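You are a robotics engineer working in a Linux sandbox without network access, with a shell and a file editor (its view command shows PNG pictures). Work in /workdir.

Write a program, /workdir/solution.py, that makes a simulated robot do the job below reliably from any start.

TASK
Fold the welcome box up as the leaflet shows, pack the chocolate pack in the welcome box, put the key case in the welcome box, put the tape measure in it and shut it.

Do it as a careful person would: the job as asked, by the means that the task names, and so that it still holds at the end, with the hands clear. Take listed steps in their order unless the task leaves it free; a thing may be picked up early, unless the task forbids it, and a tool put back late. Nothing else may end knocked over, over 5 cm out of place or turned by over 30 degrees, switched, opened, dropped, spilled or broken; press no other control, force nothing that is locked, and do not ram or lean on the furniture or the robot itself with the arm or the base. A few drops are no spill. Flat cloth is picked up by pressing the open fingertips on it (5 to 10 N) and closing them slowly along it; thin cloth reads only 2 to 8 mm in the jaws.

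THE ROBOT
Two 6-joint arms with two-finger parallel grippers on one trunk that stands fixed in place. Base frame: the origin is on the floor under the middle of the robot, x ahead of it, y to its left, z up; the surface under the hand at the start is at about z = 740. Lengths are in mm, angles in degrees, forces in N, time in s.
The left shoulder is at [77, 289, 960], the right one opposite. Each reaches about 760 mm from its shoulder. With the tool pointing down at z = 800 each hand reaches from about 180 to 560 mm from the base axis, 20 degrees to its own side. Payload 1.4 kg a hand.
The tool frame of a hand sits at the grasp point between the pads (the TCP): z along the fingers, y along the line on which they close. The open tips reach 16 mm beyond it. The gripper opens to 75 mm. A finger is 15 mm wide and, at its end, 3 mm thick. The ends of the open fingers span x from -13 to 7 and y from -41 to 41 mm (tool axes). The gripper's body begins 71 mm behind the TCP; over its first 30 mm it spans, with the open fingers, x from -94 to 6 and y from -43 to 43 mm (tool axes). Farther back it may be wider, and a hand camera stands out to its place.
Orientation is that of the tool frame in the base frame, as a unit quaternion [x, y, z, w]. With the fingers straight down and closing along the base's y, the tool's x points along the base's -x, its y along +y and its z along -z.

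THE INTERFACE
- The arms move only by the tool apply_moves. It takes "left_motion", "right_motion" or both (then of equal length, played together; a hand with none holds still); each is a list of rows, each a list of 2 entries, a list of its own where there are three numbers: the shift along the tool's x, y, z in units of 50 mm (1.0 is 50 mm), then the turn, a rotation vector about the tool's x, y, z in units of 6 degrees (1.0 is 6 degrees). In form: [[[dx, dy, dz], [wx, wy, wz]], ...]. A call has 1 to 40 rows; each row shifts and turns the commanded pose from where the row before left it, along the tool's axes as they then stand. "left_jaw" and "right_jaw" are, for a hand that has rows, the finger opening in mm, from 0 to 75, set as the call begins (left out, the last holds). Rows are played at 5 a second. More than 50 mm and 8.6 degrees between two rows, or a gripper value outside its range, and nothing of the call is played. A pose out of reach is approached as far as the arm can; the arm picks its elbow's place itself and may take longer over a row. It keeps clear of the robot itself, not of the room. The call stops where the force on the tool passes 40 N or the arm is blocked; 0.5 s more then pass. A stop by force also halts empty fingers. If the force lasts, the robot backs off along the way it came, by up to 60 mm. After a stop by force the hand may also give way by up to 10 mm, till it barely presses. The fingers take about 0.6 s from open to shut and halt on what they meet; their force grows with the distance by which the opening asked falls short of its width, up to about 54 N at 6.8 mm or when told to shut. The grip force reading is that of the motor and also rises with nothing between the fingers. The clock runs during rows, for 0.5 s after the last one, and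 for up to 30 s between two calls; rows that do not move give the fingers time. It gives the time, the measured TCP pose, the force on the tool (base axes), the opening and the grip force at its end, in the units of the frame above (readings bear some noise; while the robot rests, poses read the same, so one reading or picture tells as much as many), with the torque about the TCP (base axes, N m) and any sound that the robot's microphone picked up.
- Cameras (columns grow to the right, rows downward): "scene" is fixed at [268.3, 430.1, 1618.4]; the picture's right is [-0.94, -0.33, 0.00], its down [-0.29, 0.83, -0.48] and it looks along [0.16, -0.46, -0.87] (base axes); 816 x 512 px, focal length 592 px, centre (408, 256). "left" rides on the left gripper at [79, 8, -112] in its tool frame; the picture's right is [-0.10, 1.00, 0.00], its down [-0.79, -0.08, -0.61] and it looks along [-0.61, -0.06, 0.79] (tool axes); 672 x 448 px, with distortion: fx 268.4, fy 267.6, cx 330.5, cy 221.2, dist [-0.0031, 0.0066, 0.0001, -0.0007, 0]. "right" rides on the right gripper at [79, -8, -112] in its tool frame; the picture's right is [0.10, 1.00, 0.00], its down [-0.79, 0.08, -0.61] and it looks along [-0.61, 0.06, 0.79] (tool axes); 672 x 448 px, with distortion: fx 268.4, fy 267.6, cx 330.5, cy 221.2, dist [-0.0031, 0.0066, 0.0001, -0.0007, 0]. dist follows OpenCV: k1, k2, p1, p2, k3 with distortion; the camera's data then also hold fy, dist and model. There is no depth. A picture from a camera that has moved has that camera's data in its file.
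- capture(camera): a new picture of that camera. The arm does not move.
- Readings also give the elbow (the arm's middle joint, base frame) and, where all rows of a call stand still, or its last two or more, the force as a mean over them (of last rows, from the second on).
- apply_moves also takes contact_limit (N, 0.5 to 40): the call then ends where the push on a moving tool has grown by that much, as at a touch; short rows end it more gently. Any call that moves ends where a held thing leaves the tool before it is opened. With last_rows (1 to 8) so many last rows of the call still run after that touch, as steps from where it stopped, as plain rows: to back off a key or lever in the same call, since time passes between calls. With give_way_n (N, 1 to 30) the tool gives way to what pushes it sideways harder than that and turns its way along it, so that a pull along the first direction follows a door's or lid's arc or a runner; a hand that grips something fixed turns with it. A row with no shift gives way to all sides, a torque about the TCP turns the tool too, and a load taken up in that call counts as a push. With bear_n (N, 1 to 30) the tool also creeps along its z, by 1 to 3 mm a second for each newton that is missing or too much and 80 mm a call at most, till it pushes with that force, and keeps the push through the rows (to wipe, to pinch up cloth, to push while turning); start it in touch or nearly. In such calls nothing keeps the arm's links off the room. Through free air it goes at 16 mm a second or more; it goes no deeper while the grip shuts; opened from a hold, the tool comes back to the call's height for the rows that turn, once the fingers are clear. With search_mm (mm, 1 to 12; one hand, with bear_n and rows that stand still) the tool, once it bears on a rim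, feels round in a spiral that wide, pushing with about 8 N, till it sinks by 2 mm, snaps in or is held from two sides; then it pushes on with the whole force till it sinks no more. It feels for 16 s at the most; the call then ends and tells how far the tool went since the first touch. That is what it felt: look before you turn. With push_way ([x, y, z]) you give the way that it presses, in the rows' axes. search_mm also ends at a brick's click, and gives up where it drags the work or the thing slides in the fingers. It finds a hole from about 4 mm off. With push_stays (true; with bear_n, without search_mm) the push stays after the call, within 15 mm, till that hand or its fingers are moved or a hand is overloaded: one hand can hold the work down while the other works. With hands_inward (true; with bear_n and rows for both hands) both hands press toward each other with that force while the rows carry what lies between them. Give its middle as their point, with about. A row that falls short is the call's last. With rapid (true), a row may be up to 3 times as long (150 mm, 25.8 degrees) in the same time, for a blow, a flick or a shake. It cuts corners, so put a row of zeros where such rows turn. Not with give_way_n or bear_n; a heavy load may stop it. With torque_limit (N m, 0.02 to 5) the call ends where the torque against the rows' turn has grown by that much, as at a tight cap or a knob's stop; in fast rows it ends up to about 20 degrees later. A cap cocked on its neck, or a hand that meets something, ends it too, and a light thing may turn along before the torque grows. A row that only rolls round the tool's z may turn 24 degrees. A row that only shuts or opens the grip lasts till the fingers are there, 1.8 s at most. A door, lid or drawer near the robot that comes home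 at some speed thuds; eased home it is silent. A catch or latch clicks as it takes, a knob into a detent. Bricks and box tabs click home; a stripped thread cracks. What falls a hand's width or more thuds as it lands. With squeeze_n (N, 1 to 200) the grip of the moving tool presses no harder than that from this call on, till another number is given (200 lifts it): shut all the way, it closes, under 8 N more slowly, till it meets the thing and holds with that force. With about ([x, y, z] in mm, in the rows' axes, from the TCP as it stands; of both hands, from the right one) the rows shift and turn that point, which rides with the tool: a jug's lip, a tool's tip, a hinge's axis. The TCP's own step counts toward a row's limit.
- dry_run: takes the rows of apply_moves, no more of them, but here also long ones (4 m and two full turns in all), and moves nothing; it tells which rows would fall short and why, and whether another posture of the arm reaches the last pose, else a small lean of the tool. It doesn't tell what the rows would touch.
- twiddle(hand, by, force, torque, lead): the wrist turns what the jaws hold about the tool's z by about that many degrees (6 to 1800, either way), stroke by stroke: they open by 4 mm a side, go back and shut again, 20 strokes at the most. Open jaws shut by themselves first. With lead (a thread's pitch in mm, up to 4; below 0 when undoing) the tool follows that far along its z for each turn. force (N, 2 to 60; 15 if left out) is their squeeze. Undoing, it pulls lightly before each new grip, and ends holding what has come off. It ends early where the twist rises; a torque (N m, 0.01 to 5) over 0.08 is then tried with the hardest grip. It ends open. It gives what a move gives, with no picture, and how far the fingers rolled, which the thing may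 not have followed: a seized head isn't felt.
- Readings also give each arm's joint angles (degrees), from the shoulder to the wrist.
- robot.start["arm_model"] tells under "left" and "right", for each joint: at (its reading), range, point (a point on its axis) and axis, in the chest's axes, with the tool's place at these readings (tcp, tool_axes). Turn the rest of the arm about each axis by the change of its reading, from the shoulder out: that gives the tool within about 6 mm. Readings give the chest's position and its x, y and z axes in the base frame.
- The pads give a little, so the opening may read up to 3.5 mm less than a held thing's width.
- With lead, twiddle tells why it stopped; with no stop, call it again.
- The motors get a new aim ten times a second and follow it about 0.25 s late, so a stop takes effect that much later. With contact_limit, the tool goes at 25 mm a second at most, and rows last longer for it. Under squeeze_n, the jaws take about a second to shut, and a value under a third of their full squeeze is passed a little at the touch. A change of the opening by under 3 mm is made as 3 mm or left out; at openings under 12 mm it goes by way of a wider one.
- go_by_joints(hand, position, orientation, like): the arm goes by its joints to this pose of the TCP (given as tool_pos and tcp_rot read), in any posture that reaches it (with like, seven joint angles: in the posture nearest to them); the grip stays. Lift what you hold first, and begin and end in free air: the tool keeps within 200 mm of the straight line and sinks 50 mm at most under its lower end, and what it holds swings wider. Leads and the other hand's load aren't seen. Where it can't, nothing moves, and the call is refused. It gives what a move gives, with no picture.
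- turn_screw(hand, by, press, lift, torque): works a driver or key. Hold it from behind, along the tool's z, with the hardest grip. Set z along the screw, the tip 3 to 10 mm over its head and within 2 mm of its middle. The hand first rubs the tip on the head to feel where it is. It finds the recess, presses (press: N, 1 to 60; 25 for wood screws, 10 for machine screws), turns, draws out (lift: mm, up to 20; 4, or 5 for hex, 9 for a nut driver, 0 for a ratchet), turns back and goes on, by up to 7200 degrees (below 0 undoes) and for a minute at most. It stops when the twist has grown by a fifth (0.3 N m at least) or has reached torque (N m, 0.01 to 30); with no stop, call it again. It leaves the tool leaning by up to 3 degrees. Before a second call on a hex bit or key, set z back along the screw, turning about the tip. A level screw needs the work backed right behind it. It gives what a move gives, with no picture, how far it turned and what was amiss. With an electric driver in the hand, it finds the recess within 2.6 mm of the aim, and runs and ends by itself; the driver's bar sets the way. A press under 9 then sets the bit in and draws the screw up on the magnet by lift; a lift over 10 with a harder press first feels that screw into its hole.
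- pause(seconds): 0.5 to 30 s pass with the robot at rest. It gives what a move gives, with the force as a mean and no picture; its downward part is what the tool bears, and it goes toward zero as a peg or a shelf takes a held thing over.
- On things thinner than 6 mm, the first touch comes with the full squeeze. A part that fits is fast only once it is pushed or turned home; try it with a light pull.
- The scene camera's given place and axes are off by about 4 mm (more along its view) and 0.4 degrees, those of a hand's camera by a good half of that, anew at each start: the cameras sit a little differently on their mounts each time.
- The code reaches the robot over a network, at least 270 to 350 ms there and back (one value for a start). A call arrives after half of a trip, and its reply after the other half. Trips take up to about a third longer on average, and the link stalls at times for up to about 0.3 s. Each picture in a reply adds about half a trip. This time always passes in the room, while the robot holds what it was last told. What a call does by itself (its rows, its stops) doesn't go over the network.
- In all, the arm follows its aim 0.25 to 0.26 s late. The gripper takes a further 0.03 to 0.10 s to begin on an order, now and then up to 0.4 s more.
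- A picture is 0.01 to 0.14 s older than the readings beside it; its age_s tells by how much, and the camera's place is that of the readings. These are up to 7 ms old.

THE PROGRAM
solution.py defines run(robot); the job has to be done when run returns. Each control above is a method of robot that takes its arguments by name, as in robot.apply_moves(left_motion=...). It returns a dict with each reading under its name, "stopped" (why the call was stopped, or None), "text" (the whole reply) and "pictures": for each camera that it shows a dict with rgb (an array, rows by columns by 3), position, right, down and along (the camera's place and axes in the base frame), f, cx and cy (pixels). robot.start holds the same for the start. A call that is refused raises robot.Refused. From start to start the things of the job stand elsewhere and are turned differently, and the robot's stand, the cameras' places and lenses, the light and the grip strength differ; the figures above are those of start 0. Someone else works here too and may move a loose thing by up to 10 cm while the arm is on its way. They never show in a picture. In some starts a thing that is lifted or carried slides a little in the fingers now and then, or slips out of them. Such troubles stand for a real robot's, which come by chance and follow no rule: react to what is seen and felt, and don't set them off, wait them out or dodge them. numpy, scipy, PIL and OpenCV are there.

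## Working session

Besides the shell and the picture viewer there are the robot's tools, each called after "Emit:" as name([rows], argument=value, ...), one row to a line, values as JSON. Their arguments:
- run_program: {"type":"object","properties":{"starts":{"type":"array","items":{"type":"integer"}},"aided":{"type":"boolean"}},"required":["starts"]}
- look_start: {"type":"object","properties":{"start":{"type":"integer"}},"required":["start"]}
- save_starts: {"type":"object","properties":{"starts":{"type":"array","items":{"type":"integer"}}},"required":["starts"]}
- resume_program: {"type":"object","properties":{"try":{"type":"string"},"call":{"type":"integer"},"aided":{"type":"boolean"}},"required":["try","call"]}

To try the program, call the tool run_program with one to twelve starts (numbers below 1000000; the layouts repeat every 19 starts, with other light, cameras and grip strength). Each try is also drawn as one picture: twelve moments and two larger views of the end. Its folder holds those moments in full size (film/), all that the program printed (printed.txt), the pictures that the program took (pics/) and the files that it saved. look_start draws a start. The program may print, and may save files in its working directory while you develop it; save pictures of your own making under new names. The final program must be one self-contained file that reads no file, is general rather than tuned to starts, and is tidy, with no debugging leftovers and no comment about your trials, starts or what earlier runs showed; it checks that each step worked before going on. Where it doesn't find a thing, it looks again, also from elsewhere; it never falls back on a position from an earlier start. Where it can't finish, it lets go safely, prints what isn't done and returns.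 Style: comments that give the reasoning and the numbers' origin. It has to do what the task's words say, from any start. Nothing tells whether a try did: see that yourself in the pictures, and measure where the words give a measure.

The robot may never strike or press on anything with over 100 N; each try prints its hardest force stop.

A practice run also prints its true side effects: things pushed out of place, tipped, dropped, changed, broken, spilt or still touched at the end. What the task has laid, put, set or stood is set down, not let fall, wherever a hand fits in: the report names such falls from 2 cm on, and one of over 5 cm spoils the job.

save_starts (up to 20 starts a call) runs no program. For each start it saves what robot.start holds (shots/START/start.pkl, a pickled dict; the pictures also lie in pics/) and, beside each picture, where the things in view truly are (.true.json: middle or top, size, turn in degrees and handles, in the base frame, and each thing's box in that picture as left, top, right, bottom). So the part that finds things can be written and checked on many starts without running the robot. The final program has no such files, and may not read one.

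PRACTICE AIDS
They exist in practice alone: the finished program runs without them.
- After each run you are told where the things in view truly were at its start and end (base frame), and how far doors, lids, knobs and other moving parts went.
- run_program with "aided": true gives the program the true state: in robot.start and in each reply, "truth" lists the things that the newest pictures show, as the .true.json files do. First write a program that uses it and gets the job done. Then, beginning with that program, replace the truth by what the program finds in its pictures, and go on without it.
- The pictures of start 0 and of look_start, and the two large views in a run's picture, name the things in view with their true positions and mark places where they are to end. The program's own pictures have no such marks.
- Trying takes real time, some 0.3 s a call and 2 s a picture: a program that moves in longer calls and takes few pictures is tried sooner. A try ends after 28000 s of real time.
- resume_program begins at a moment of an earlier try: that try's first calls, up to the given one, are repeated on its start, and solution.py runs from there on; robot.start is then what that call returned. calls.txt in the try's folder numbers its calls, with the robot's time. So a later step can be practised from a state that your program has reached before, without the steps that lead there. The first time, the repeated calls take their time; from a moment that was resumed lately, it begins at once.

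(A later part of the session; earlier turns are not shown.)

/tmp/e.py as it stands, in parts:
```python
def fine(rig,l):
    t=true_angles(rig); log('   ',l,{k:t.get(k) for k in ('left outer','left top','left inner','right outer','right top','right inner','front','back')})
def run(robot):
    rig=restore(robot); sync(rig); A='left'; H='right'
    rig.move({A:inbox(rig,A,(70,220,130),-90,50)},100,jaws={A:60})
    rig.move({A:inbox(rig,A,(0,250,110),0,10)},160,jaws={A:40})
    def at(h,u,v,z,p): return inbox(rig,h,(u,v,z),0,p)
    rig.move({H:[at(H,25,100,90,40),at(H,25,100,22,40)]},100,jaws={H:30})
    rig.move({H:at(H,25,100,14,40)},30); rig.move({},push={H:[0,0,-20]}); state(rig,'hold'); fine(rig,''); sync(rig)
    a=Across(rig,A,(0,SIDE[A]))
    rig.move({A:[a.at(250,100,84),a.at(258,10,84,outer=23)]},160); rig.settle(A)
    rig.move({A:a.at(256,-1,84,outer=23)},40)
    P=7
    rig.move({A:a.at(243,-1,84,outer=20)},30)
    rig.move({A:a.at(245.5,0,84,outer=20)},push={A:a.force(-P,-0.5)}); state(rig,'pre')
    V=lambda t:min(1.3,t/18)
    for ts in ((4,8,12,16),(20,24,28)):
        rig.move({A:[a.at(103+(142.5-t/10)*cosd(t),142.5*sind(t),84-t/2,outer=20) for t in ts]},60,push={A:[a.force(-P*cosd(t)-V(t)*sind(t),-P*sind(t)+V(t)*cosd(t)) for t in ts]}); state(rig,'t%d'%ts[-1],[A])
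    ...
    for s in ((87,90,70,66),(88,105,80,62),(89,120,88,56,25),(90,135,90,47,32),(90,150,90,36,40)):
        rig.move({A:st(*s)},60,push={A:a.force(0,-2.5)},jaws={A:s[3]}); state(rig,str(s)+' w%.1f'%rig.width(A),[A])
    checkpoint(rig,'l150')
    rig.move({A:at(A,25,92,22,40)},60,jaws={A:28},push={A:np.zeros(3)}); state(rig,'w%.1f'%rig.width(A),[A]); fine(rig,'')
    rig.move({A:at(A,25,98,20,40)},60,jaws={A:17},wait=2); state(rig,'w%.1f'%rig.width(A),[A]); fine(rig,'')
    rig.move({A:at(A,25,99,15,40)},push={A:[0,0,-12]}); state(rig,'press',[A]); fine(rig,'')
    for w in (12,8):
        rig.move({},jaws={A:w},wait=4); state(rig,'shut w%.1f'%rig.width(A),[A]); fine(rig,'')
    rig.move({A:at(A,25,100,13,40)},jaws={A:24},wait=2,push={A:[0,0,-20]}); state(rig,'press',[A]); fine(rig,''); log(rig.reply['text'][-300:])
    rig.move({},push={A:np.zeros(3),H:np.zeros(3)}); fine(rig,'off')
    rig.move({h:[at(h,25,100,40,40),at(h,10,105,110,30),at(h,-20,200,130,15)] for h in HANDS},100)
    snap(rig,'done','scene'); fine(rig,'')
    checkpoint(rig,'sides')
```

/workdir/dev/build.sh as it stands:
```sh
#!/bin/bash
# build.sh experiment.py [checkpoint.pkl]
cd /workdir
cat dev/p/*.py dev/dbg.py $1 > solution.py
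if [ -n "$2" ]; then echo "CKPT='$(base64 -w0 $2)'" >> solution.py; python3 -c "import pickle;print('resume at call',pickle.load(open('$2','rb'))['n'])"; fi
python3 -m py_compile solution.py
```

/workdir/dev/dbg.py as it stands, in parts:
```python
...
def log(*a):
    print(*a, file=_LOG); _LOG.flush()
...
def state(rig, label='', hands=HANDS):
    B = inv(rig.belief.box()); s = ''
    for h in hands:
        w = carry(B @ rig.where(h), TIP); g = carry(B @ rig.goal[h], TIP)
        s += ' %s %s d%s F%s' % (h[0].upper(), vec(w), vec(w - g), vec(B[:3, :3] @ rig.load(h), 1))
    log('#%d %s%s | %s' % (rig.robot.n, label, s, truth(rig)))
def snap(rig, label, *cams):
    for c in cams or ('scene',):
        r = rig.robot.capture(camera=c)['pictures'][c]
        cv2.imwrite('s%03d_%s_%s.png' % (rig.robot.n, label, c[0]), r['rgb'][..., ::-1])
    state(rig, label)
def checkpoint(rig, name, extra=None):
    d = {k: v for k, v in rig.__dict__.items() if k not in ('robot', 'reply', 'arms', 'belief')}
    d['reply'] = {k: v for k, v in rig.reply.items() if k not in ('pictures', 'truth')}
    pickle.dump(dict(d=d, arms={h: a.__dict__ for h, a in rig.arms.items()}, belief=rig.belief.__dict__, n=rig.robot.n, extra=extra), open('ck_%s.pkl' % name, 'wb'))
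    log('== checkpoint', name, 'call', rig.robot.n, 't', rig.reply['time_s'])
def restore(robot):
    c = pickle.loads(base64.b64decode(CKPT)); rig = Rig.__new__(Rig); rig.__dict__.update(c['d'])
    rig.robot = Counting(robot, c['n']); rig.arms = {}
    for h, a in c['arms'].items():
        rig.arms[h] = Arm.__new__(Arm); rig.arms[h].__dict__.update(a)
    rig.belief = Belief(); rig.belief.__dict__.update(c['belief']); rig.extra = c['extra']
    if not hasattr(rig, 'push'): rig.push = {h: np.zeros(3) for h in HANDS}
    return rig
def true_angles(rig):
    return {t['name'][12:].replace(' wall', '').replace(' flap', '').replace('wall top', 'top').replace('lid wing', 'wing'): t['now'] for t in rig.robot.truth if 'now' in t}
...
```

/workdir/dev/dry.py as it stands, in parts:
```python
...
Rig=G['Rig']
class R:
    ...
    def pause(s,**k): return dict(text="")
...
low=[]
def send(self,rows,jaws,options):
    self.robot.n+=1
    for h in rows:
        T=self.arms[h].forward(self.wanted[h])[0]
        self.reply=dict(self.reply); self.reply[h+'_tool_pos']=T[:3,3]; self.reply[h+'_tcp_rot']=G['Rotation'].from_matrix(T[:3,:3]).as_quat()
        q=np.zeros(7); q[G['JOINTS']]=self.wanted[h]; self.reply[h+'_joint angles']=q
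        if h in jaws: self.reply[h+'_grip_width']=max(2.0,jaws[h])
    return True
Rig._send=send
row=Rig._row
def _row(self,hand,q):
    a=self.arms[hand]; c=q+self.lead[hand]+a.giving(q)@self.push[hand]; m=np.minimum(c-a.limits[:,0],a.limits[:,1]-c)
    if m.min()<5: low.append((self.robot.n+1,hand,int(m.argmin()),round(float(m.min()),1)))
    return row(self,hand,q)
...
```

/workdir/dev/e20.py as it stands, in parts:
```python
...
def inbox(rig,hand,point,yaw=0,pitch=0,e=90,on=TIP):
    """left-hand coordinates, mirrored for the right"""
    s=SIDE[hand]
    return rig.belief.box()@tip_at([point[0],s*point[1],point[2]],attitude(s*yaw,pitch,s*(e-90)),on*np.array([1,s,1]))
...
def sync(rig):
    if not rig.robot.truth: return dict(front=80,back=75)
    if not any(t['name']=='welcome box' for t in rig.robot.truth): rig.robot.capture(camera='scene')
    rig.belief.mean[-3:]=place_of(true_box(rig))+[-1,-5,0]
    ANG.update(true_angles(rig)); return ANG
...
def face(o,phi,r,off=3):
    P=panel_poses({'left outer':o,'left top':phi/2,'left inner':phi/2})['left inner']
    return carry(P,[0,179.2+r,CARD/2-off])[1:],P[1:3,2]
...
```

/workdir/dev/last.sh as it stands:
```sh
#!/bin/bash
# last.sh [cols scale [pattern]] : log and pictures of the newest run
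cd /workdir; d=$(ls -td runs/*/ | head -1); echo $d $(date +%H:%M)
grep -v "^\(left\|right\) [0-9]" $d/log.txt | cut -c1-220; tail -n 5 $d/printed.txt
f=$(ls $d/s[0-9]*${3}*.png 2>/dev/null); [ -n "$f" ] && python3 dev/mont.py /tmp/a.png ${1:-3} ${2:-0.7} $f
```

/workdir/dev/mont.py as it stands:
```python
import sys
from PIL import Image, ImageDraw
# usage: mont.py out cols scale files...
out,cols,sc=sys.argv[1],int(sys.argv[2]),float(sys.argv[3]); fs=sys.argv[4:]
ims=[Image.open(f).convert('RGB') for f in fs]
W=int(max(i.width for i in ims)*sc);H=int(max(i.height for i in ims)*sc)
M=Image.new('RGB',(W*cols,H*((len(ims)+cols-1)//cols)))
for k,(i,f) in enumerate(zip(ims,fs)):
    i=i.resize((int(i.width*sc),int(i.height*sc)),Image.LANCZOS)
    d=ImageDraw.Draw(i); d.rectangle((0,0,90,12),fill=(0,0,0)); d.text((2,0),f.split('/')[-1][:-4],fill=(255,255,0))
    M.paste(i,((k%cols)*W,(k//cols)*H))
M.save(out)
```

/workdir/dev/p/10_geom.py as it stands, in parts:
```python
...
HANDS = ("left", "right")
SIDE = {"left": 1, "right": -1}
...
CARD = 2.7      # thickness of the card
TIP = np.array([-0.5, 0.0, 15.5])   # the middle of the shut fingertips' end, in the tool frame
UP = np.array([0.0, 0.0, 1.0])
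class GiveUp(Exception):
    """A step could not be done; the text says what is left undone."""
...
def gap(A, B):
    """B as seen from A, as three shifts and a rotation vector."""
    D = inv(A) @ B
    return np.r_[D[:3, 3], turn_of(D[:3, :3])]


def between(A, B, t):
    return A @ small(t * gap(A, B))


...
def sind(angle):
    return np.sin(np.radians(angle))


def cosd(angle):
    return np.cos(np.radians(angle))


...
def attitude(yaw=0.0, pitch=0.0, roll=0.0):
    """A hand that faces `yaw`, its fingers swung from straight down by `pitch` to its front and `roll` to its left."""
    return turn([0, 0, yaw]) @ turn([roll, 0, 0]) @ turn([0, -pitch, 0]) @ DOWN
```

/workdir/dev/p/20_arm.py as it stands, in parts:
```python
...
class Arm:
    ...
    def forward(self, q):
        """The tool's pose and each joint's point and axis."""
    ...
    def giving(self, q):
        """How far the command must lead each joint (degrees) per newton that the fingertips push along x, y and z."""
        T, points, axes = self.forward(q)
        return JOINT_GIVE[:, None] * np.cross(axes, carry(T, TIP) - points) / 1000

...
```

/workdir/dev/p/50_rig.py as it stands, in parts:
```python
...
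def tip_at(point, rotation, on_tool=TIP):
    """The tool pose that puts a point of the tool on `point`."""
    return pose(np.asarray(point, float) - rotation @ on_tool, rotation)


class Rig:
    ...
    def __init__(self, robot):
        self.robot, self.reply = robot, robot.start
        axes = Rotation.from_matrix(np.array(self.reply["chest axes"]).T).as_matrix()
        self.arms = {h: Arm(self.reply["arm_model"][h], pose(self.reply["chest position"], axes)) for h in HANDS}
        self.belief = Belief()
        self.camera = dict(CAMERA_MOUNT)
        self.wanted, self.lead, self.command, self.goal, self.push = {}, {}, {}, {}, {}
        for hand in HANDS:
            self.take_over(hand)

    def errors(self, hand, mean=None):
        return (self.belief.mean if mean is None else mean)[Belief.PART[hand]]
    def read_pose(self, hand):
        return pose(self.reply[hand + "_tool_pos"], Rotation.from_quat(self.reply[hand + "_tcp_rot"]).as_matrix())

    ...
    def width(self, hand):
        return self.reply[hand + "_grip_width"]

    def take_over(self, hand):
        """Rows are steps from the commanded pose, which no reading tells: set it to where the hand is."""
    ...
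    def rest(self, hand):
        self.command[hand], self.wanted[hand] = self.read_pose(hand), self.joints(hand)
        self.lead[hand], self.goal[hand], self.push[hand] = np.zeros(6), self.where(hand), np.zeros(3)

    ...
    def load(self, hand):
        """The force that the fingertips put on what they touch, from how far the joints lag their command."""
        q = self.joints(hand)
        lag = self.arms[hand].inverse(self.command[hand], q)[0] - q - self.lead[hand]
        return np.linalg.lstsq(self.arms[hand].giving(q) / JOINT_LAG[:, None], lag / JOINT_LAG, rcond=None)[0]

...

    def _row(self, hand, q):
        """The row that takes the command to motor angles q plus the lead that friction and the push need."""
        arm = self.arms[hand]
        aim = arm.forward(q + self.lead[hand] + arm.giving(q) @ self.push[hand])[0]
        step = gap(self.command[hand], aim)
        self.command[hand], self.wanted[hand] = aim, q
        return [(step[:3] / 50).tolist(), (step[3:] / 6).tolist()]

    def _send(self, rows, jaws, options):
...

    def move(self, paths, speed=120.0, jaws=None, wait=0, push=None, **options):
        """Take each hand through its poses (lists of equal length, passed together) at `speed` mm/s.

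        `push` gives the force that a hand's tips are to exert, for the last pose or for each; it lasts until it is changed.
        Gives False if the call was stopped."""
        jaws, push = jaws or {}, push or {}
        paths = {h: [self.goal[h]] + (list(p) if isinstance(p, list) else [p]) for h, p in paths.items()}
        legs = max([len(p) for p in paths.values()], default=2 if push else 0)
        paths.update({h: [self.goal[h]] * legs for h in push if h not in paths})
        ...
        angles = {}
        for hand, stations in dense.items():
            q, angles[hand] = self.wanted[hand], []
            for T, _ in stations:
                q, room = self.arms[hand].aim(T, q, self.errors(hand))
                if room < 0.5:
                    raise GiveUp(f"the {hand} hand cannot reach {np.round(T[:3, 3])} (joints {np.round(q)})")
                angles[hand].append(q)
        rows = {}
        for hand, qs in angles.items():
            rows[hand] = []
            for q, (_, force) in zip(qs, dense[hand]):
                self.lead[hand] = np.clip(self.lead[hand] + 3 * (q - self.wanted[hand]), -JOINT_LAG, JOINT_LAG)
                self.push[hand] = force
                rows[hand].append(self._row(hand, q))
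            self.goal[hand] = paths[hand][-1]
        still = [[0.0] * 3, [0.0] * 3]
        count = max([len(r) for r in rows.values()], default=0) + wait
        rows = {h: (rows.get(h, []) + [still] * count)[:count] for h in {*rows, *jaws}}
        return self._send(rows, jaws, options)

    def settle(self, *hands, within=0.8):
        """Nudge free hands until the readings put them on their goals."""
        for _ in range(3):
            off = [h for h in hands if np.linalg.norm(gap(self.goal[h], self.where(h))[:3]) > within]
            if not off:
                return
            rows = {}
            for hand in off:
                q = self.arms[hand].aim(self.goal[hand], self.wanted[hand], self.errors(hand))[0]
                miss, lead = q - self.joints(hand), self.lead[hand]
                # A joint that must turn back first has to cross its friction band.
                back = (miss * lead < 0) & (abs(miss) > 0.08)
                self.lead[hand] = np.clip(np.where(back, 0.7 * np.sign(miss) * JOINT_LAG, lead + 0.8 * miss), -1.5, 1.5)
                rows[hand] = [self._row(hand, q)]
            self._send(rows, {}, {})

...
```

```bash
cd /workdir; dev/last.sh 1 1 | sed 's/Rfe=.*Ri=[0-9]*//'
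```

```text
runs/040_start2/ 22:15
   #232 ['heard: click, click']
#232 hold L (5,250,107) d(5,0,-3) F(-0.8,-0.1,2.4) R (10,-98,5) d(-15,2,-9) F(0.4,-0.8,-18.7) | F=84 B=84 lid=1 Lw=1  box 396,12,742 y13 t0
     {'left outer': -0.0, 'left top': 0.1, 'left inner': -0.0, 'right outer': 89.6, 'right top': 82.8, 'right inner': 97.0, 'front': 83.5, 'back': 83.5}
#239 pre L (5,223,2) d(5,-3,-0) F(-0.6,-6.8,-2.3) R (7,-99,4) d(-16,1,-10) F(0.3,-0.9,-18.2) | F=88 B=87 Lfe=87 Lbe=65  box 396,12,742 y13 t0
#240 t16 L (7,215,41) d(7,-4,-3) F(-1.2,-6.3,-1.7) | F=88 B=87 Lfe=87 Lbe=65 Lo=3 Lt=13 Li=12  box 396,11,742 y13 t0
#241 t28 L (9,191,78) d(9,-17,4) F(-0.9,-3.3,-2.8) | F=88 B=88 Lbe=65 Lt=9 Li=-1 Lw=1  box 397,11,742 y13 t0
#243 rel L (1,258,42) d(1,-1,-4) F(-1.1,1.1,0.7) | F=88 B=88 lid=1 Lbe=65 Lt=9 Li=-1  box 396,11,742 y13 t0
#245 under L (4,229,1) d(4,1,-4) F(-1.2,-0.1,-0.3) | F=88 B=88 Lfe=87 Lbe=65 Lo=1 Lt=11 Li=1  box 396,11,742 y13 t0
#246 (50, 22, 40, 0) L (7,171,107) d(7,2,-2) F(-1.5,-1.5,-0.2) | B=87 Lfe=87 Lbe=65 Lo=13 Lt=50 Li=14 Lw=1  box 398,9,757 y12 t9
#247 open L (7,162,96) d(7,-1,-1) F(-1.1,-1.7,-1.9) | B=87 Lfe=87 Lbe=65 Lo=3 Lt=46 Li=5 Lw=1  box 398,9,755 y12 t7
#248 (88, 30, 50, 70) L (7,116,94) d(7,7,-8) F(-0.3,-5.4,-4.5) | B=87 Lfe=87 Lbe=65 Lo=12 Lt=109 Li=10 Lw=1  box 398,9,754 y12 t7
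#249 (86, 75, 62, 70) L (3,96,68) d(3,9,-11) F(-0.4,-3.9,-6.0) | B=87 Lfe=87 Lbe=81 Lo=4 Lt=133 Li=9 Lw=1  box 397,10,749 y12 t4
#250 (87, 90, 70, 66) w66.4 L (2,93,59) d(2,12,-11) F(-1.2,-1.7,-2.6) | B=87 Lfe=87 Lbe=83 Lo=3 Lt=136 Li=9 Lw=1  box 397,10,748 y12 t3
#251 (88, 105, 80, 62) w62.4 L (2,91,50) d(2,12,-10) F(-1.8,-0.7,2.1) | F=88 B=87 Lfe=87 Lbe=82 Lo=3 Lt=137 Li=9 Lw=1  box 397,10,746 y12 t3
#252 (89, 120, 88, 56, 25) w56.6 L (0,91,42) d(0,12,-9) F(-1.6,-1.1,2.4) | F=88 B=87 Lfe=87 Lbe=84 Lo=3 Lt=139 Li=9 Lw=1  box 397,9,744 y12 t2
#253 (90, 135, 90, 47, 32) w46.5 L (0,91,29) d(0,10,-10) F(-3.0,-0.5,5.8) | F=88 B=87 Lfe=89 Lbe=89 Lt=147 Li=9 Lw=1  box 397,9,742 y12 t0
#254 (90, 150, 90, 36, 40) w35.6 L (-1,92,21) d(-1,6,-8) F(-3.4,0.2,4.8) | F=88 B=87 Lfe=101 Lbe=101 Lt=157 Li=9  box 397,9,742 y12 t0
== checkpoint l150 call 254 t 461.2
#255 w27.7 L (27,92,20) d(2,0,-2) F(-1.8,0.4,2.6) | F=88 B=88 Lfe=102 Lbe=102 Lt=157 Li=11 Lw=1  box 399,9,741 y10 t0
     {'left outer': -0.0, 'left top': 157.0, 'left inner': 11.1, 'right outer': 89.6, 'right top': 94.8, 'right inner': 85.3, 'front': 87.8, 'back': 87.6}
#256 w17.4 L (30,93,21) d(5,-5,1) F(-2.4,1.2,2.8) | F=88 B=87 Lfe=102 Lbe=102 Lo=-1 Lt=157 Li=12 Lw=1  box 399,9,742 y10 t0
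     {'left outer': -0.6, 'left top': 156.9, 'left inner': 11.6, 'right outer': 89.6, 'right top': 94.8, 'right inner': 85.3, 'front': 87.8, 'back': 87.2}
#257 press L (28,92,18) d(3,-7,3) F(-1.2,0.7,-9.7) | F=88 B=88 Lfe=103 Lbe=103 Lt=157 Li=12 Lw=1  box 399,9,741 y10 t0
     {'left outer': -0.0, 'left top': 156.9, 'left inner': 12.4, 'right outer': 89.6, 'right top': 94.8, 'right inner': 85.3, 'front': 87.8, 'back': 88.2}
#258 shut w14.0 L (28,92,18) d(3,-7,3) F(-0.6,0.6,-10.8) | F=88 B=88 Lfe=102 Lbe=102 Lt=146 Li=25 Lw=1  box 399,9,741 y10 t0
     {'left outer': -0.0, 'left top': 145.9, 'left inner': 24.8, 'right outer': 89.6, 'right top': 94.8, 'right inner': 85.3, 'front': 87.8, 'back': 88.3}
#259 shut w9.2 L (27,92,17) d(2,-7,2) F(0.2,0.5,-12.6) | F=88 B=89 Lfe=99 Lbe=99 Lt=129 Li=44 Lw=1  box 399,9,741 y10 t0
     {'left outer': -0.0, 'left top': 128.6, 'left inner': 44.4, 'right outer': 89.6, 'right top': 94.8, 'right inner': 85.3, 'front': 87.9, 'back': 89.1}
   #260 STOPPED stopped in row 2 (left hand): the force on the tool passed its limit at 69 N (the readings are from after the stop); the commanded pose is now the measured one
#260 press L (26,91,10) d(0,0,0) F(0.0,0.0,0.0) | F=88 B=89 Lfe=104 Lbe=104 Lt=142 Li=39  box 400,9,742 y10 t0
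     {'left outer': -0.0, 'left top': 141.9, 'left inner': 39.1, 'right outer': 89.6, 'right top': 94.0, 'right inner': 85.4, 'front': 87.9, 'back': 89.4}
70.0]
chest position: [0.1, 0.0, 959.9]
chest axes: [[1.0, 0.0, 0.0], [0.0, 1.0, 0.0], [0.0, 0.0, 1.0]]
stops so far: 2, the hardest at 69 N
stopped in row 2 (left hand): the force on the tool passed its limit at 69 N (the readings are from after the stop); the commanded pose is now the measured one
    off {'left outer': -0.0, 'left top': 142.1, 'left inner': 38.9, 'right outer': 89.6, 'right top': 94.0, 'right inner': 85.4, 'front': 87.9, 'back': 89.4}
#263 done L (-24,202,127) d(-4,2,-3) F(0.7,-0.3,0.9) R (8,-187,197) d(28,13,67) F(9.6,2.2,-36.3) | tuck=-1 Lfe=104 Lbe=104 Lt=142 Li=39 Lw=1  box 418,22,742 y18 t0
     {'left outer': -0.1, 'left top': 142.2, 'left inner': 38.7, 'right outer': 89.6, 'right top': 94.0, 'right inner': 85.4, 'front': None, 'back': None}
== checkpoint sides call 263 t 475.6
```

```bash
cd /workdir; python3 - <<'E'
s=open('/tmp/e.py').read()
s=s.replace("state(rig,'hold'); fine(rig,''); sync(rig)\n","""state(rig,'hold'); fine(rig,''); log({k:v for k,v in rig.reply.items() if not k.startswith(('left','right','chest','truth','pict','text'))})
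    rig.move({},push={H:np.zeros(3)})
    def hold(z,v=58): return inbox(rig,H,(-5,v,z),0,25,82)
    rig.move({H:[at(H,25,100,40,40),at(H,10,100,100,30)]},100); sync(rig)
    rig.move({H:[hold(100),hold(15)]},120,jaws={H:0}); rig.move({H:hold(5)},40); rig.move({},push={H:[0,0,-18]}); state(rig,'hold'); sync(rig)
""")
s=s.replace("""    rig.move({A:at(A,25,100,13,40)},jaws={A:24},wait=2,push={A:[0,0,-20]}); state(rig,'press',[A]); fine(rig,''); log(rig.reply['text'][-300:])
""","""    rig.move({},push={A:np.zeros(3)}); rig.move({},jaws={A:24},wait=2); state(rig,'open')
    rig.move({A:at(A,25,100,13,40)},push={A:[0,0,-20]}); state(rig,'press',[A]); fine(rig,'')
""")
s=s.replace("rig.move({h:[at(h,25,100,40,40),at(h,10,105,110,30),at(h,-20,200,130,15)] for h in HANDS},100)","rig.move({A:[at(A,25,100,40,40),at(A,10,105,110,30),at(A,-20,200,130,15)],H:[hold(30),hold(110),at(H,-20,200,130,15)]},100)")
open('/tmp/e.py','w').write(s)
E
cat dev/arc.py /tmp/e.py > dev/e20.py; dev/build.sh dev/e20.py runs/039_start2/ck_sider.pkl; python3 dev/dry.py 2>&1 | tail -3
```

```text
resume at call 227
dry ok; tight joints: {}
```

Emit:
resume_program(try="039_start2", call=227, aided=true)

```text
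start 2: the program ran to its end; ended at 490 s after 43 calls; force stops 0; side effects: none; picture: runs/041_start2/film.png
truly, at the start (base frame, mm): welcome box middle [370.0, 42.0, 741.0], turned -98.0 degrees; chocolate pack middle [313.0, -299.0, 748.0], turned 97.0 degrees; welcome box inside top [373.0, 42.0, 743.0], turned -98.0 degrees; key case middle [379.0, 376.0, 748.0], turned -167.0 degrees; tape measure middle [575.0, 325.0, 748.0], turned -155.0 degrees; welcome box left wall top middle [394.0, 216.0, 741.0], turned to 0.0 degrees (shut 90.0, open 0.0); welcome box left inner wall middle [399.0, 253.0, 741.0], turned to 0.0 degrees (shut 90.0, open 0.0); welcome box left outer wall middle [389.0, 179.0, 741.0], turned to -0.0 degrees (shut 90.0, open 0.0); welcome box left front ear middle [296.0, 180.0, 741.0], turned to -0.0 degrees (shut 90.0, open 0.0); welcome box left back ear middle [478.0, 155.0, 741.0], turned to 0.0 degrees (shut 90.0, open 0.0); welcome box right front ear middle [261.0, -70.0, 741.0], turned to -0.0 degrees (shut 90.0, open 0.0); welcome box right outer wall middle [350.0, -95.0, 741.0], turned to -0.0 degrees (shut 90.0, open 0.0); welcome box right wall top middle [345.0, -132.0, 741.0], turned to 0.0 degrees (shut 90.0, open 0.0); welcome box right inner wall middle [340.0, -169.0, 741.0], turned to 0.0 degrees (shut 90.0, open 0.0); welcome box front wall middle [277.0, 55.0, 741.0], turned to 0.0 degrees (shut 90.0, open 0.0); welcome box left lid wing middle [570.0, 133.0, 741.0], turned to 0.0 degrees (shut 90.0, open 0.0)
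truly, at the end (base frame, mm): welcome box middle [400.0, 13.0, 741.0], turned -78.0 degrees; chocolate pack middle [313.0, -299.0, 748.0], turned 97.0 degrees; welcome box inside top [404.0, 13.0, 743.0], turned -78.0 degrees; key case middle [379.0, 376.0, 748.0], turned -167.0 degrees; welcome box right lid wing middle [484.0, -90.0, 868.0], turned to 0.4 degrees (shut 90.0, open 0.0); welcome box right wall top middle [420.0, -86.0, 811.0], turned to 84.9 degrees (shut 90.0, open 0.0); welcome box left lid wing middle [436.0, 140.0, 868.0], turned to 0.0 degrees (shut 90.0, open 0.0); welcome box left inner wall middle [357.0, 219.0, 758.0], turned to 1.2 degrees (shut 90.0, open 0.0); welcome box left wall top middle [364.0, 185.0, 745.0], turned to 17.2 degrees (shut 90.0, open 0.0); welcome box right outer wall middle [421.0, -89.0, 776.0], turned to 89.6 degrees (shut 90.0, open 0.0); welcome box right front ear middle [389.0, -92.0, 774.0], turned to 89.5 degrees (shut 90.0, open 0.0); welcome box left front ear middle [348.0, 107.0, 774.0], turned to 84.0 degrees (shut 90.0, open 0.0); welcome box right inner wall middle [419.0, -82.0, 777.0], turned to 94.5 degrees (shut 90.0, open 0.0); welcome box left back ear middle [413.0, 129.0, 775.0], turned to 63.5 degrees (shut 90.0, open 0.0); welcome box left outer wall middle [372.0, 148.0, 743.0], turned to 1.9 degrees (shut 90.0, open 0.0); welcome box lid middle [460.0, 25.0, 868.0], turned to 1.1 degrees (shut 90.0, open 0.0)
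truly, parts that move: welcome box left wall top turns from 90 (shut) to 0 (open) degrees: 0 at the start, 0 to 17.2 on the way, 17.2 at the end; welcome box left inner wall turns from 90 (shut) to 0 (open) degrees: 0 at the start, 0 to 13.4 on the way, 1.2 at the end; welcome box left outer wall turns from 90 (shut) to 0 (open) degrees: -0 at the start, -0 to 2.6 on the way, 1.9 at the end; welcome box left front ear turns from 90 (shut) to 0 (open) degrees: -0 at the start, -0 to 88.6 on the way, 84 at the end; welcome box left back ear turns from 90 (shut) to 0 (open) degrees: 0 at the start, 0 to 66 on the way, 63.5 at the end; welcome box right front ear turns from 90 (shut) to 0 (open) degrees: -0 at the start, -0 to 89.7 on the way, 89.5 at the end; welcome box right outer wall turns from 90 (shut) to 0 (open) degrees: -0 at the start, -0 to 89.7 on the way, 89.6 at the end; welcome box right wall top turns from 90 (shut) to 0 (open) degrees: 0 at the start, 0 to 85.1 on the way, 84.9 at the end
```

```bash
cd /workdir; dev/last.sh 1 1 | sed 's/Rfe=.*Ri=[0-9]*//' | grep -v "left outer"
```

```text
runs/041_start2/ 22:18
   #232 ['heard: click, click']
#232 hold L (5,250,107) d(5,0,-3) F(-0.7,-0.2,2.4) R (11,-97,6) d(-14,3,-8) F(1.2,-0.8,-20.0) | F=84 B=84 lid=1 Lw=1  box 397,13,742 y13 t0
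{'stopped': None, 'time_s': 423.9, 'heard': 'click, click', 'stops so far': '1, the hardest at 40 N'}
#237 hold L (1,249,107) d(5,0,-3) F(-0.7,-0.1,2.2) R (-20,-62,-1) d(-15,-4,-6) F(1.1,0.3,-19.3) | F=88 B=88 lid=1 Lw=1  box 397,13,741 y13 t0
#244 pre L (3,222,2) d(3,-3,-0) F(-0.7,-6.8,-4.0) R (-21,-62,-1) d(-16,-4,-6) F(1.0,0.3,-19.2) | F=88 B=88 Lfe=87 Lbe=65  box 397,13,741 y13 t0
#245 t16 L (3,215,43) d(3,-4,-1) F(-0.2,-5.9,-0.3) | F=88 B=88 Lfe=87 Lbe=65 Lo=3 Lt=14 Li=13 Lw=1  box 397,13,741 y13 t0
#246 t28 L (6,188,78) d(6,-19,4) F(-0.6,-2.2,-2.0) | F=88 B=88 Lfe=87 Lbe=65 Lt=8 Li=1 Lw=1  box 397,13,741 y13 t0
#248 rel L (3,258,42) d(3,-1,-4) F(-1.0,1.4,1.1) | F=88 B=88 lid=1 Lbe=65 Lt=8 Li=1  box 397,13,741 y13 t0
#250 under L (4,230,2) d(4,2,-3) F(-1.2,-2.3,-1.8) | F=88 B=88 Lfe=87 Lbe=65 Lt=11 Li=3  box 397,13,741 y13 t0
#251 (50, 22, 40, 0) L (4,167,111) d(4,-3,2) F(-0.7,-0.9,-1.7) | F=88 B=87 Lfe=87 Lbe=66 Lo=2 Lt=17 Li=1 Lw=1  box 397,13,741 y13 t0
#252 open L (5,160,98) d(5,-3,1) F(-0.5,-1.5,-2.3) | F=88 B=87 Lfe=87 Lbe=66 Lo=2 Lt=17 Li=1 Lw=1  box 397,13,741 y13 t0
#253 (88, 30, 50, 70) L (4,106,100) d(4,-3,-2) F(0.1,-3.2,-5.1) | F=88 B=87 Lfe=87 Lbe=66 Lo=2 Lt=17 Li=1 Lw=1  box 397,13,741 y13 t0
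#254 (86, 75, 62, 70) L (-1,93,69) d(-1,6,-11) F(0.1,-3.0,-5.8) | F=88 B=88 Lfe=87 Lbe=66 Lo=2 Lt=17 Li=1 Lw=1  box 397,13,741 y13 t0
#255 (87, 90, 70, 66) w65.8 L (-2,90,59) d(-2,9,-11) F(-0.8,-0.8,-2.7) | F=88 B=88 Lfe=87 Lbe=66 Lo=2 Lt=17 Li=1 Lw=1  box 397,13,741 y13 t0
#256 (88, 105, 80, 62) w62.2 L (-2,102,48) d(-2,23,-13) F(-1.6,-2.3,2.1) | F=88 B=88 Lfe=87 Lbe=66 Lo=2 Lt=17 Li=1 Lw=3  box 397,13,741 y13 t0
#257 (89, 120, 88, 56, 25) w56.3 L (-2,85,43) d(-2,6,-8) F(-1.1,-0.0,2.7) | F=88 B=88 Lfe=87 Lbe=66 Lo=2 Lt=17 Li=1  box 399,12,741 y12 t0
#258 (90, 135, 90, 47, 32) w47.3 L (-2,88,27) d(-2,6,-11) F(-3.6,0.7,7.7) | F=88 B=88 Lfe=87 Lbe=66 Lo=2 Lt=17 Li=1  box 399,12,741 y12 t0
#259 (90, 150, 90, 36, 40) w36.1 L (-3,92,19) d(-3,7,-10) F(-4.4,0.9,7.2) | F=88 B=88 Lfe=87 Lbe=66 Lo=2 Lt=17 Li=1  box 399,12,741 y12 t0
== checkpoint l150 call 259 t 471.1
#260 w28.3 L (29,90,20) d(4,-2,-2) F(-2.3,0.6,3.3) | F=88 B=88 Lfe=87 Lbe=65 Lo=2 Lt=17 Li=1  box 399,12,741 y12 t0
#261 w17.1 L (29,97,16) d(4,-1,-4) F(-2.7,0.6,3.8) | F=88 B=88 Lfe=89 Lbe=62 Lo=2 Lt=17 Li=1  box 399,12,741 y12 t0
#262 press L (19,102,6) d(-6,3,-9) F(-3.5,1.3,-2.9) | F=90 B=88 Lfe=88 Lbe=57 Lo=2 Lt=17 Li=1  box 399,12,741 y12 t0
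#263 shut w11.8 L (21,103,6) d(-4,4,-9) F(-4.0,1.1,-2.9) | F=91 B=88 Lfe=80 Lbe=57 Lo=2 Lt=17 Li=1  box 399,12,741 y12 t0
#264 shut w8.1 L (21,104,6) d(-4,5,-9) F(-4.5,1.1,-1.4) | F=91 B=88 Lfe=83 Lbe=58 Lo=2 Lt=17 Li=1  box 399,12,741 y12 t0
#266 open L (27,102,9) d(2,3,-6) F(-5.3,1.1,9.1) R (-20,-63,-1) d(-15,-5,-6) F(0.8,0.2,-18.7) | F=91 B=88 Lfe=83 Lbe=50 Lo=2 Lt=17 Li=1  box 399,12,741 y12 t0
#267 press L (19,105,3) d(-6,5,-10) F(-6.6,1.5,-4.0) | F=91 B=88 Lfe=84 Lbe=50 Lo=1 Lt=17 Li=1  box 399,12,741 y12 t0
#270 done L (-19,201,126) d(1,1,-4) F(-1.3,0.2,3.7) R (-27,-202,123) d(-7,-2,-7) F(0.2,0.3,2.2) | lid=1 Lfe=84 Lbe=64 Lo=2 Lt=17 Li=1  box 400,13,741 y12 t0
== checkpoint sides call 270 t 489.3
```

```bash
cd /workdir; grep -h "pinch" runs/0[23]*/log.txt | cut -c1-150 | tail -6; cut -c1-210 runs/028_start2/log.txt | sed 's/ box.*//' | head -24; cat runs/041_start2/printed.txt | tail -3; python3 - <<'E'
import pickle
s=pickle.load(open('/workdir/shots/2/start.pkl','rb')); print([k for k in s]); print(s['text'][:900])
E
```

```text
#57 pinch w=2.0 L (-22,0,-0) d(-2,0,-4) F(0.5,0.0,-19.6) R (269,1,57) d(-10,1,3) F(3.9,-1.6,0.5) | B=6 lid=11 tuck=11 box 400,63,741 y-86 t0
#57 pinch w=2.0 L (-22,0,-0) d(-2,0,-4) F(0.3,-0.1,-19.6) R (270,2,57) d(-7,2,3) F(3.0,-1.7,-0.2) | B=5 lid=11 tuck=11 box 400,62,741 y-86 t0
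#57 pinch w=2.0 L (-22,1,0) d(-2,1,-3) F(0.3,-0.2,-19.6) R (269,2,58) d(-7,2,3) F(3.5,-2.0,0.3) | B=6 lid=11 tuck=12 box 400,63,741 y-86 t0
#109 pinch 2.5 L (-68,28,47) d(-1,-2,-2) F(-0.2,-0.5,-0.1) | F=80 B=72 Lfe=-7 Lbe=-5 Rfe=-7 box 405,66,741 y-86 t0
#118 pinch 2.5 L (-68,31,48) d(0,1,-1) F(-0.9,-0.3,1.7) | F=80 B=71 Lfe=-7 Lbe=-5 Rfe=-7 box 396,18,742 y-31 t0
#51 hold L (-23,1,-0) d(-3,1,-3) F(0.4,0.1,-19.1) R (291,-1,1) d(0,-1,0) F(0.0,-0.3,-0.4) | 
#53 pre L (-22,0,0) d(-2,0,-3) F(4.2,0.0,-19.4) R (280,-1,2) d(-5,-1,0) F(-6.9,0.2,0.5) | 
#54 t28 L (-22,0,0) d(-2,0,-3) F(4.3,0.0,-19.5) R (248,-2,123) d(-6,-2,1) F(-5.7,0.5,0.4) | B=12 lid=21 tuck=7
#55 rel L (-23,1,0) d(-2,1,-3) F(0.5,-0.2,-19.7) R (306,-3,18) d(-1,-3,-2) F(0.3,0.1,0.4) | lid=4
#56 under L (-23,0,0) d(-2,0,-3) F(0.4,-0.3,-19.6) R (272,1,39) d(3,1,-3) F(-0.3,-0.0,0.8) | B=2 lid=8
#57 pinch w=2.0 L (-22,1,0) d(-2,1,-3) F(0.3,-0.2,-19.6) R (269,2,58) d(-7,2,3) F(3.5,-2.0,0.3) | B=6 lid=11 tuck=12
#58 t30 L (-22,1,0) d(-2,1,-3) F(0.4,-0.2,-19.7) R (251,1,108) d(-2,1,-6) F(3.9,-1.5,4.2) | B=20 lid=11 tuck=1
#59 t60 L (-22,1,1) d(-1,1,-3) F(0.2,-0.2,-19.7) R (175,0,189) d(4,0,-6) F(0.0,-0.3,5.0) | F=1 B=49 lid=12 tuck=-5
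#60 t85 L (-21,1,1) d(-1,1,-3) F(0.1,-0.5,-19.8) R (86,0,220) d(8,0,-5) F(-2.0,-0.2,5.9) | F=1 B=77 lid=10 tuck=-12
#61 back L (-20,1,0) d(0,1,-3) F(-0.6,-0.4,-19.4) R (209,0,162) d(0,0,-5) F(1.2,-0.9,2.0) | F=1 B=43 lid=7 tuck=-1
#63 rel L (-20,1,-0) d(0,1,-3) F(-0.7,-0.4,-19.4) R (251,-1,197) d(1,-1,-1) F(-0.3,0.1,-0.2) | F=1 B=30 lid=6
== checkpoint b50 call 63 t 123.3
#64 behind L (-20,1,-0) d(0,1,-3) F(-0.5,-0.4,-19.4) R (124,-2,31) d(-1,-2,1) F(1.3,-0.7,0.3) | F=1 B=36 lid=6
#65 t55 L (-20,1,-0) d(0,1,-3) F(-0.5,-0.4,-19.4) R (98,-2,39) d(4,-2,-5) F(-1.2,0.1,0.7) | F=1 B=47 lid=6
#66 t80 L (-19,1,0) d(1,1,-3) F(1.9,-0.4,-19.1) R (64,-2,64) d(-9,-2,9) F(-2.8,-0.2,0.4) | F=1 B=87 lid=6
#67 t100 L (-20,1,0) d(1,1,-3) F(2.0,-0.4,-19.2) R (44,-3,62) d(-10,-3,6) F(-2.9,0.2,-1.0) | F=1 B=106 lid=6
#68 t120 L (-20,1,0) d(1,1,-3) F(1.6,-0.4,-19.2) R (26,-5,53) d(-9,-5,2) F(-2.1,0.2,-1.6) | F=1 B=124 lid=6
   #69 ['the left forearm leant on something, up to 9 N']
#69 t135 L (-20,1,0) d(0,1,-3) F(1.3,-0.3,-19.3) R (17,-5,45) d(-6,-5,2) F(-2.7,0.5,-3.7) | F=1 B=135 lid=4 Lbe=-1 Rbe=-1
   #70 ['the left forearm leant on something, up to 10 N']
#70 t150 L (-20,1,0) d(0,1,-3) F(0.8,-0.6,-19.4) R (14,-5,41) d(-1,-5,10) F(-5.2,1.7,-8.7) | F=1 B=139 lid=-1 Lbe=-7 Rbe=-7
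   #71 ['the left forearm leant on something, up to 8 N']
#71 t160 L (-20,1,-0) d(0,1,-3) F(0.2,-0.5,-19.2) R (12,-6,37) d(0,-6,14) F(-5.7,2.1,-11.9) | F=1 B=143 lid=-6 Lbe=-17 Rbe=-17
#73 x L (-20,1,-0) d(0,1,-3) F(0.2,-0.5,-19.2) R (12,-6,37) d(0,-6,14) F(-5.7,2.1,-11.9) | F=1 B=143 lid=-6 Lbe=-18 Rbe=-18
['stopped', 'text', 'time_s', 'left_tool_pos', 'left_tcp_rot', 'left_force', 'left_torque', 'left_grip_width', 'left_grip_force', 'left_joint angles', 'left_elbow', 'right_tool_pos', 'right_tcp_rot', 'right_force', 'right_torque', 'right_grip_width', 'right_grip_force', 'right_joint angles', 'right_elbow', 'chest position', 'chest axes', 'pictures', 'arm_model']
time_s: 0.0
left_tool_pos: [376.5, 234.2, 950.4]
left_tcp_rot: [0.001, 1.0, -0.002, -0.004]
left_force: [-0.4, 0.4, -0.1]
left_torque: [-0.05, 0.0, 0.02]
left_grip_width: 75.0
left_grip_force: 0.0
left_joint angles: [10.2, 21.4, 0.0, 85.9, 73.1, 89.6, 10.1]
left_elbow: [174.0, 279.0, 1206.1]
right_tool_pos: [264.7, -63.6, 994.2]
right_tcp_rot: [-0.001, 1.0, 0.003, -0.002]
right_force: [0.3, -0.4, 0.3]
right_torque: [-0.01, -0.03, 0.01]
right_grip_width: 75.0
right_grip_force: 0.1
right_joint angles: [43.4, 15.7, 0.0, 83.4, 80.8, 89.6, 43.3]
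right_elbow: [126.1, -236.7, 1214.0]
chest position: [0.1, 0.0, 959.9]
chest axes: [[1.0, -0.0004, 0.0], [0.0004, 1.0, 0.0], [0.0, 0.0, 1.0]]
```

```bash
cd /workdir; python3 - <<'E'
s=open('dev/p/50_rig.py').read()
i=s.index("    def _row(self, hand, q):"); j=s.index("    def move(self, paths")
s=s[:i]+'''    def _aim(self, hand, q):
        """The pose to command for motor angles q: they need a lead for the joints' friction and for the push."""
        arm = self.arms[hand]
        self.wanted[hand] = q
        return arm.forward(q + self.lead[hand] + arm.giving(q) @ self.push[hand])[0]

    def _play(self, aims, jaws, holding=False, **options):
        """Play lists of commanded poses. Gives False if a force, or the loss of what a hand is `holding`, stopped them."""
        count = max(len(a) for a in aims.values())
        moving, stops = {*aims, *jaws}, 0
        aims = {h: aims.get(h, [self.command[h]] * count) for h in HANDS}
        done = 0
        while done < count:
            rows, ends = {h: [] for h in HANDS}, []
            while done + len(ends) < count and len(rows["left"]) < 32:
                starts, goals = dict(self.command), {h: aims[h][done + len(ends)] for h in HANDS}
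                gaps = np.array([gap(starts[h], goals[h]) for h in HANDS])
                # A row may shift by 50 mm and turn by 8.6 degrees.
                parts = int(max(np.linalg.norm(gaps[:, :3], axis=1).max() / 45, np.linalg.norm(gaps[:, 3:], axis=1).max() / 8)) + 1
                for hand in HANDS:
                    for part in range(parts):
                        T = between(starts[hand], goals[hand], (part + 1) / parts)
                        step, self.command[hand] = gap(self.command[hand], T), T
                        rows[hand].append([(step[:3] / 50).tolist(), (step[3:] / 6).tolist()])
                ends.append(len(rows["left"]))
            self.hear(self.robot.apply_moves(**{h + "_motion": rows[h] for h in moving},
                                             **{h + "_jaw": float(w) for h, w in jaws.items()}, **options))
            stopped = self.reply["stopped"]
            if "out of reach" in self.reply["text"]:
                self.astray = True
                raise GiveUp("an arm fell short of its pose")
            if not stopped:
                done += len(ends)
                continue
            # Any stop sets both commands to the measured poses. Card that slides between the fingers is taken for
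            # a thing lost; that is no reason to end the move.
            self.astray, stops = True, stops + 1
            row = re.search(r"row (\\d+)", stopped)
            if "left the tool" not in stopped or holding or stops > 6:
                for hand in HANDS:
                    self.rest(hand)
                return False
            self.command, moving = {h: self.read_pose(h) for h in HANDS}, set(HANDS)
            done += min(np.searchsorted(ends, int(row.group(1))), len(ends) - 1) if row else len(ends) - 1
        return True

    def hear(self, reply):
        self.reply = reply
        self.clicks += str(reply.get("heard")).count("click")

    def wait(self, seconds):
        self.hear(self.robot.pause(seconds=seconds))

    def regain(self):
        """With both hands in free air, make the commanded poses known again after a stop."""
        if self.astray:
            for hand in HANDS:
                self.take_over(hand)
            self.astray = False

'''+s[j:]
s=s.replace("""        rows = {}
        for hand, qs in angles.items():
            rows[hand] = []
""","""        aims = {}
        for hand, qs in angles.items():
            aims[hand] = []
""").replace("rows[hand].append(self._row(hand, q))","aims[hand].append(self._aim(hand, q))")
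i=s.index("        still = [[0.0] * 3"); j=s.index("    def settle")
s=s[:i]+'''        aims = {h: aims.get(h) or [self.command[h]] for h in {*aims, *jaws}}
        count = max(len(a) for a in aims.values()) + wait
        return self._play({h: (a + a[-1:] * count)[:count] for h, a in aims.items()}, jaws, **options)

'''+s[j:]
s=s.replace("            rows = {}\n            for hand in off:","            aims = {}\n            for hand in off:").replace("rows[hand] = [self._row(hand, q)]","aims[hand] = [self._aim(hand, q)]").replace("self._send(rows, {}, {})","self._play(aims, {})")
s=s.replace("        for hand in HANDS:\n            self.take_over(hand)\n\n    def errors","        self.clicks, self.astray = 0, True\n        self.regain()\n\n    def errors")
open('dev/p/50_rig.py','w').write(s)
s=open('dev/p/10_geom.py').read()
open('dev/p/10_geom.py','w').write("import re\n\n"+s)
s=open('dev/dbg.py').read()
s=s.replace("    if not hasattr(rig, 'push')","    if not hasattr(rig, 'clicks'): rig.clicks, rig.astray = 0, True\n    if not hasattr(rig, 'push')")
open('dev/dbg.py','w').write(s)
s=open('dev/dry.py').read()
s=s.replace("def send(self,rows,jaws,options):","def send(self,rows,jaws,**options):").replace("Rig._send=send","Rig._play=send; Rig.wait=lambda s,t:None; Rig.take_over=Rig.rest").replace("Rig._row","Rig._aim").replace("        if h in jaws:","        self.command[h]=rows[h][-1]\n        if h in jaws:")
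open('dev/dry.py','w').write(s)
E
cat > dev/p/75_across.py <<'E'


# ---------------------------------------------------------------- folding about a crease that lies on the table

class Across:
    """The upright plane across a crease. w runs outward on the side of `hand`, z up; the jaws close within the plane."""

    def __init__(self, rig, hand, outward, along=0.0):
        box = rig.belief.box()
        self.hand, self.side = hand, SIDE[hand]
        self.out = box[:3, :3] @ np.array([*outward, 0.0])
        self.origin = box[:3, 3] + along * np.cross(self.out, UP) * self.side
        self.yaw = np.degrees(np.arctan2(self.out[1], self.out[0])) - 90 * self.side

    def at(self, w, z, elevation, pitch=0.0, outer=0.0):
        """The hand comes in from outside at `elevation`; the point `outer` mm toward its outer finger is at (w, z)."""
        return tip_at(self.origin + self.force(w, z), attitude(self.yaw, pitch, self.side * (elevation - 90)),
                      TIP + [0, self.side * outer, 0])

    def force(self, w, z):
        return w * self.out + z * UP

    def arc(self, hinge, stations, moment, pitch=0.0, pull=0.0, behind=4.0):
        """Poses and pushes that swing a panel through stations of (angle, radius, elevation), the tips `behind` it."""
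        poses, pushes = [], []
        for first, last in zip(stations, stations[1:]):
            count = int(np.ceil(max(abs(last[0] - first[0]) / 8, abs(last[1] - first[1]) / 40, 1)))
            for angle, radius, elevation in np.linspace(first, last, count + 1)[1:]:
                c, s = cosd(angle), sind(angle)
                poses.append(self.at(hinge + radius * c + behind * s, CARD / 2 + radius * s - behind * c, elevation, pitch))
                press = moment * min(1, angle / 18) / radius
                pushes.append(self.force(pull * c - press * s, pull * s + press * c))
        return poses, pushes


def pinch_edge(rig, plane, hinge, length, thrust, pitch):
    """Get a flat flap between the fingers; gives the angle and radius at which it is held, or None.

    One finger stands on the table and thrusts against the flap's cut edge, so that friction lifts the edge with it.
    The hand then leans over and slides under the edge."""
    hand, half = plane.hand, 17.0
    edge, rise = hinge + length, 8 + 0.16 * length
    rig.move({hand: [plane.at(edge + 10, 80, 84, pitch, half), plane.at(edge + 10, 8, 84, pitch, half)]}, 160, jaws={hand: 2 * half})
    rig.settle(hand)
    rig.move({hand: [plane.at(edge + 7, -1, 82, pitch, half), plane.at(edge - 2, -1, 82, pitch, half)]}, 30)
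    rig.move({hand: plane.at(edge, 0, 82, pitch, half)}, push={hand: plane.force(-thrust, -0.5)})
    state(rig, 'thrust', [hand])  # dev
    top = np.degrees(np.arcsin(rise / length))
    angles = np.linspace(0, top, 5)[1:]
    lift = 260 / length * angles / top      # an unbroken crease takes about 260 N mm
    rig.move({hand: [plane.at(hinge + (length - a / 10) * cosd(a), length * sind(a), 82 - 12 * a / top, pitch, half) for a in angles]}, 50,
             push={hand: [plane.force(-thrust * cosd(a) - f * sind(a), f * cosd(a) - thrust * sind(a)) for a, f in zip(angles, lift)]})
    state(rig, 'lifted', [hand])  # dev
    w = hinge + length * cosd(top)
    under = [(w - 6, rise, 58, 0.6), (w - 13, rise, 46, 0.3), (w - 22, rise, 36, 0.1)]
    rig.move({hand: [plane.at(x, z, e, pitch, half) for x, z, e, _ in under]}, 50,
             push={hand: [plane.force(-thrust * share, lift[-1]) for *_, share in under]})
    state(rig, 'under', [hand])  # dev
    rig.move({hand: plane.at(w - 22, rise + 2, 34, pitch)}, 30, jaws={hand: 0}, wait=4)
    state(rig, 'pinch %.1f' % rig.width(hand), [hand])  # dev
    if rig.width(hand) < 1.0:
        return None
    return np.degrees(np.arctan2(rise + 2, w - 22 - hinge)), np.hypot(rise + 2, w - 22 - hinge)
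E
cat > /tmp/e.py <<'E'
def fine(rig,l):
    t=true_angles(rig); log('   ',l,{k:t.get(k) for k in ('left outer','left top','left inner','right outer','right top','right inner','front','back')})
def run(robot):
    rig=restore(robot); sync(rig); A='left'; H='right'
    rig.move({A:inbox(rig,A,(70,220,130),-90,50)},100,jaws={A:60})
    rig.move({A:inbox(rig,A,(0,250,110),0,10)},160,jaws={A:40}); rig.regain()
    def at(h,u,v,z,p): return inbox(rig,h,(u,v,z),0,p)
    rig.move({H:[at(H,25,100,90,45),at(H,28,100,28,45)]},100,jaws={H:30})
    rig.move({H:at(H,28,100,19,45)},30); rig.move({},push={H:[0,0,-20]}); state(rig,'press')
    rig.move({},push={H:np.zeros(3)})
    def hold(z,v=58): return inbox(rig,H,(-5,v,z),0,25,82)
    rig.move({H:[at(H,25,100,45,45),at(H,10,100,100,30)]},100); sync(rig)
    rig.move({H:[hold(100),hold(15)]},120,jaws={H:0}); rig.move({H:hold(5)},40); rig.move({},push={H:[0,0,-18]}); state(rig,'hold'); sync(rig)
    a=Across(rig,A,(0,SIDE[A]))
    t,R=pinch_edge(rig,a,103,142.5,7,12)
    for S in ([(t,R,34),(35,R,38),(60,R,60)],[(60,R,60),(88,R,85)]):
        p,f=a.arc(103,S,200,12,3,0); rig.move({A:p},120,push={A:f}); state(rig,'swing',[A])
    rig.wait(5)
    p,f=a.arc(103,[(88,R,85),(56,R,56)],0,12,0,0); rig.move({A:p},120,push={A:f})
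    rig.move({},jaws={A:30},wait=1)
    def st(o,phi,e,w,p=20,r=48,off=3): return a.at(*face(o,phi,r,off)[0],e,p,-w/2)
    def fo(o,phi,F): return a.force(*face(o,phi,52)[1]*F)
    rig.move({A:a.at(103+170*cosd(56),170*sind(56),56,12)},120); state(rig,'rel',[A])
    rig.move({A:[st(40,10,42,70,r=95),st(40,10,36,70)]},120,jaws={A:70}); state(rig,'behind',[A])
    for S,F in (([(55,12,38,70),(68,18,44,70),(80,22,50,70),(88,30,50,70)],1.5),([(87,45,52,70),(86,60,55,70),(86,75,62,70)],3)):
        rig.move({A:[st(*s) for s in S]},80,push={A:[fo(s[0],s[1],F) for s in S]}); state(rig,str(S[-1]),[A])
    for s in ((87,90,70,66),(88,105,80,62),(89,120,88,56,28),(90,135,90,47,36),(90,150,90,36,42)):
        rig.move({A:st(*s)},60,push={A:a.force(0,-2.5)},jaws={A:s[3]}); state(rig,str(s)+' w%.1f'%rig.width(A),[A])
    checkpoint(rig,'l150')
    rig.move({A:at(A,28,92,28,45)},60,jaws={A:28},push={A:np.zeros(3)}); state(rig,'w%.1f'%rig.width(A),[A]); fine(rig,'')
    rig.move({A:at(A,28,98,26,45)},60,jaws={A:17},wait=2); state(rig,'w%.1f'%rig.width(A),[A]); fine(rig,'')
    rig.move({A:at(A,28,99,21,45)},push={A:[0,0,-12]}); state(rig,'press',[A]); fine(rig,'')
    for w in (12,8):
        rig.move({},jaws={A:w},wait=4); state(rig,'shut w%.1f'%rig.width(A),[A]); fine(rig,'')
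    rig.move({},push={A:np.zeros(3)}); rig.move({},jaws={A:24},wait=2); state(rig,'open')
    rig.move({A:at(A,28,100,19,45)},push={A:[0,0,-20]}); state(rig,'press',[A]); fine(rig,'')
    rig.move({},push={A:np.zeros(3),H:np.zeros(3)}); fine(rig,'off')
    rig.move({A:[at(A,25,100,45,45),at(A,10,105,110,30),at(A,-20,200,130,15)],H:[hold(30),hold(110),at(H,-20,200,130,15)]},100); rig.regain()
    snap(rig,'done','scene'); fine(rig,'')
    checkpoint(rig,'sides')
E
cat dev/arc.py /tmp/e.py > dev/e20.py; dev/build.sh dev/e20.py runs/039_start2/ck_sider.pkl; python3 dev/dry.py 2>&1 | tail -3
```

```text
resume at call 227
dry ok; tight joints: {}
```

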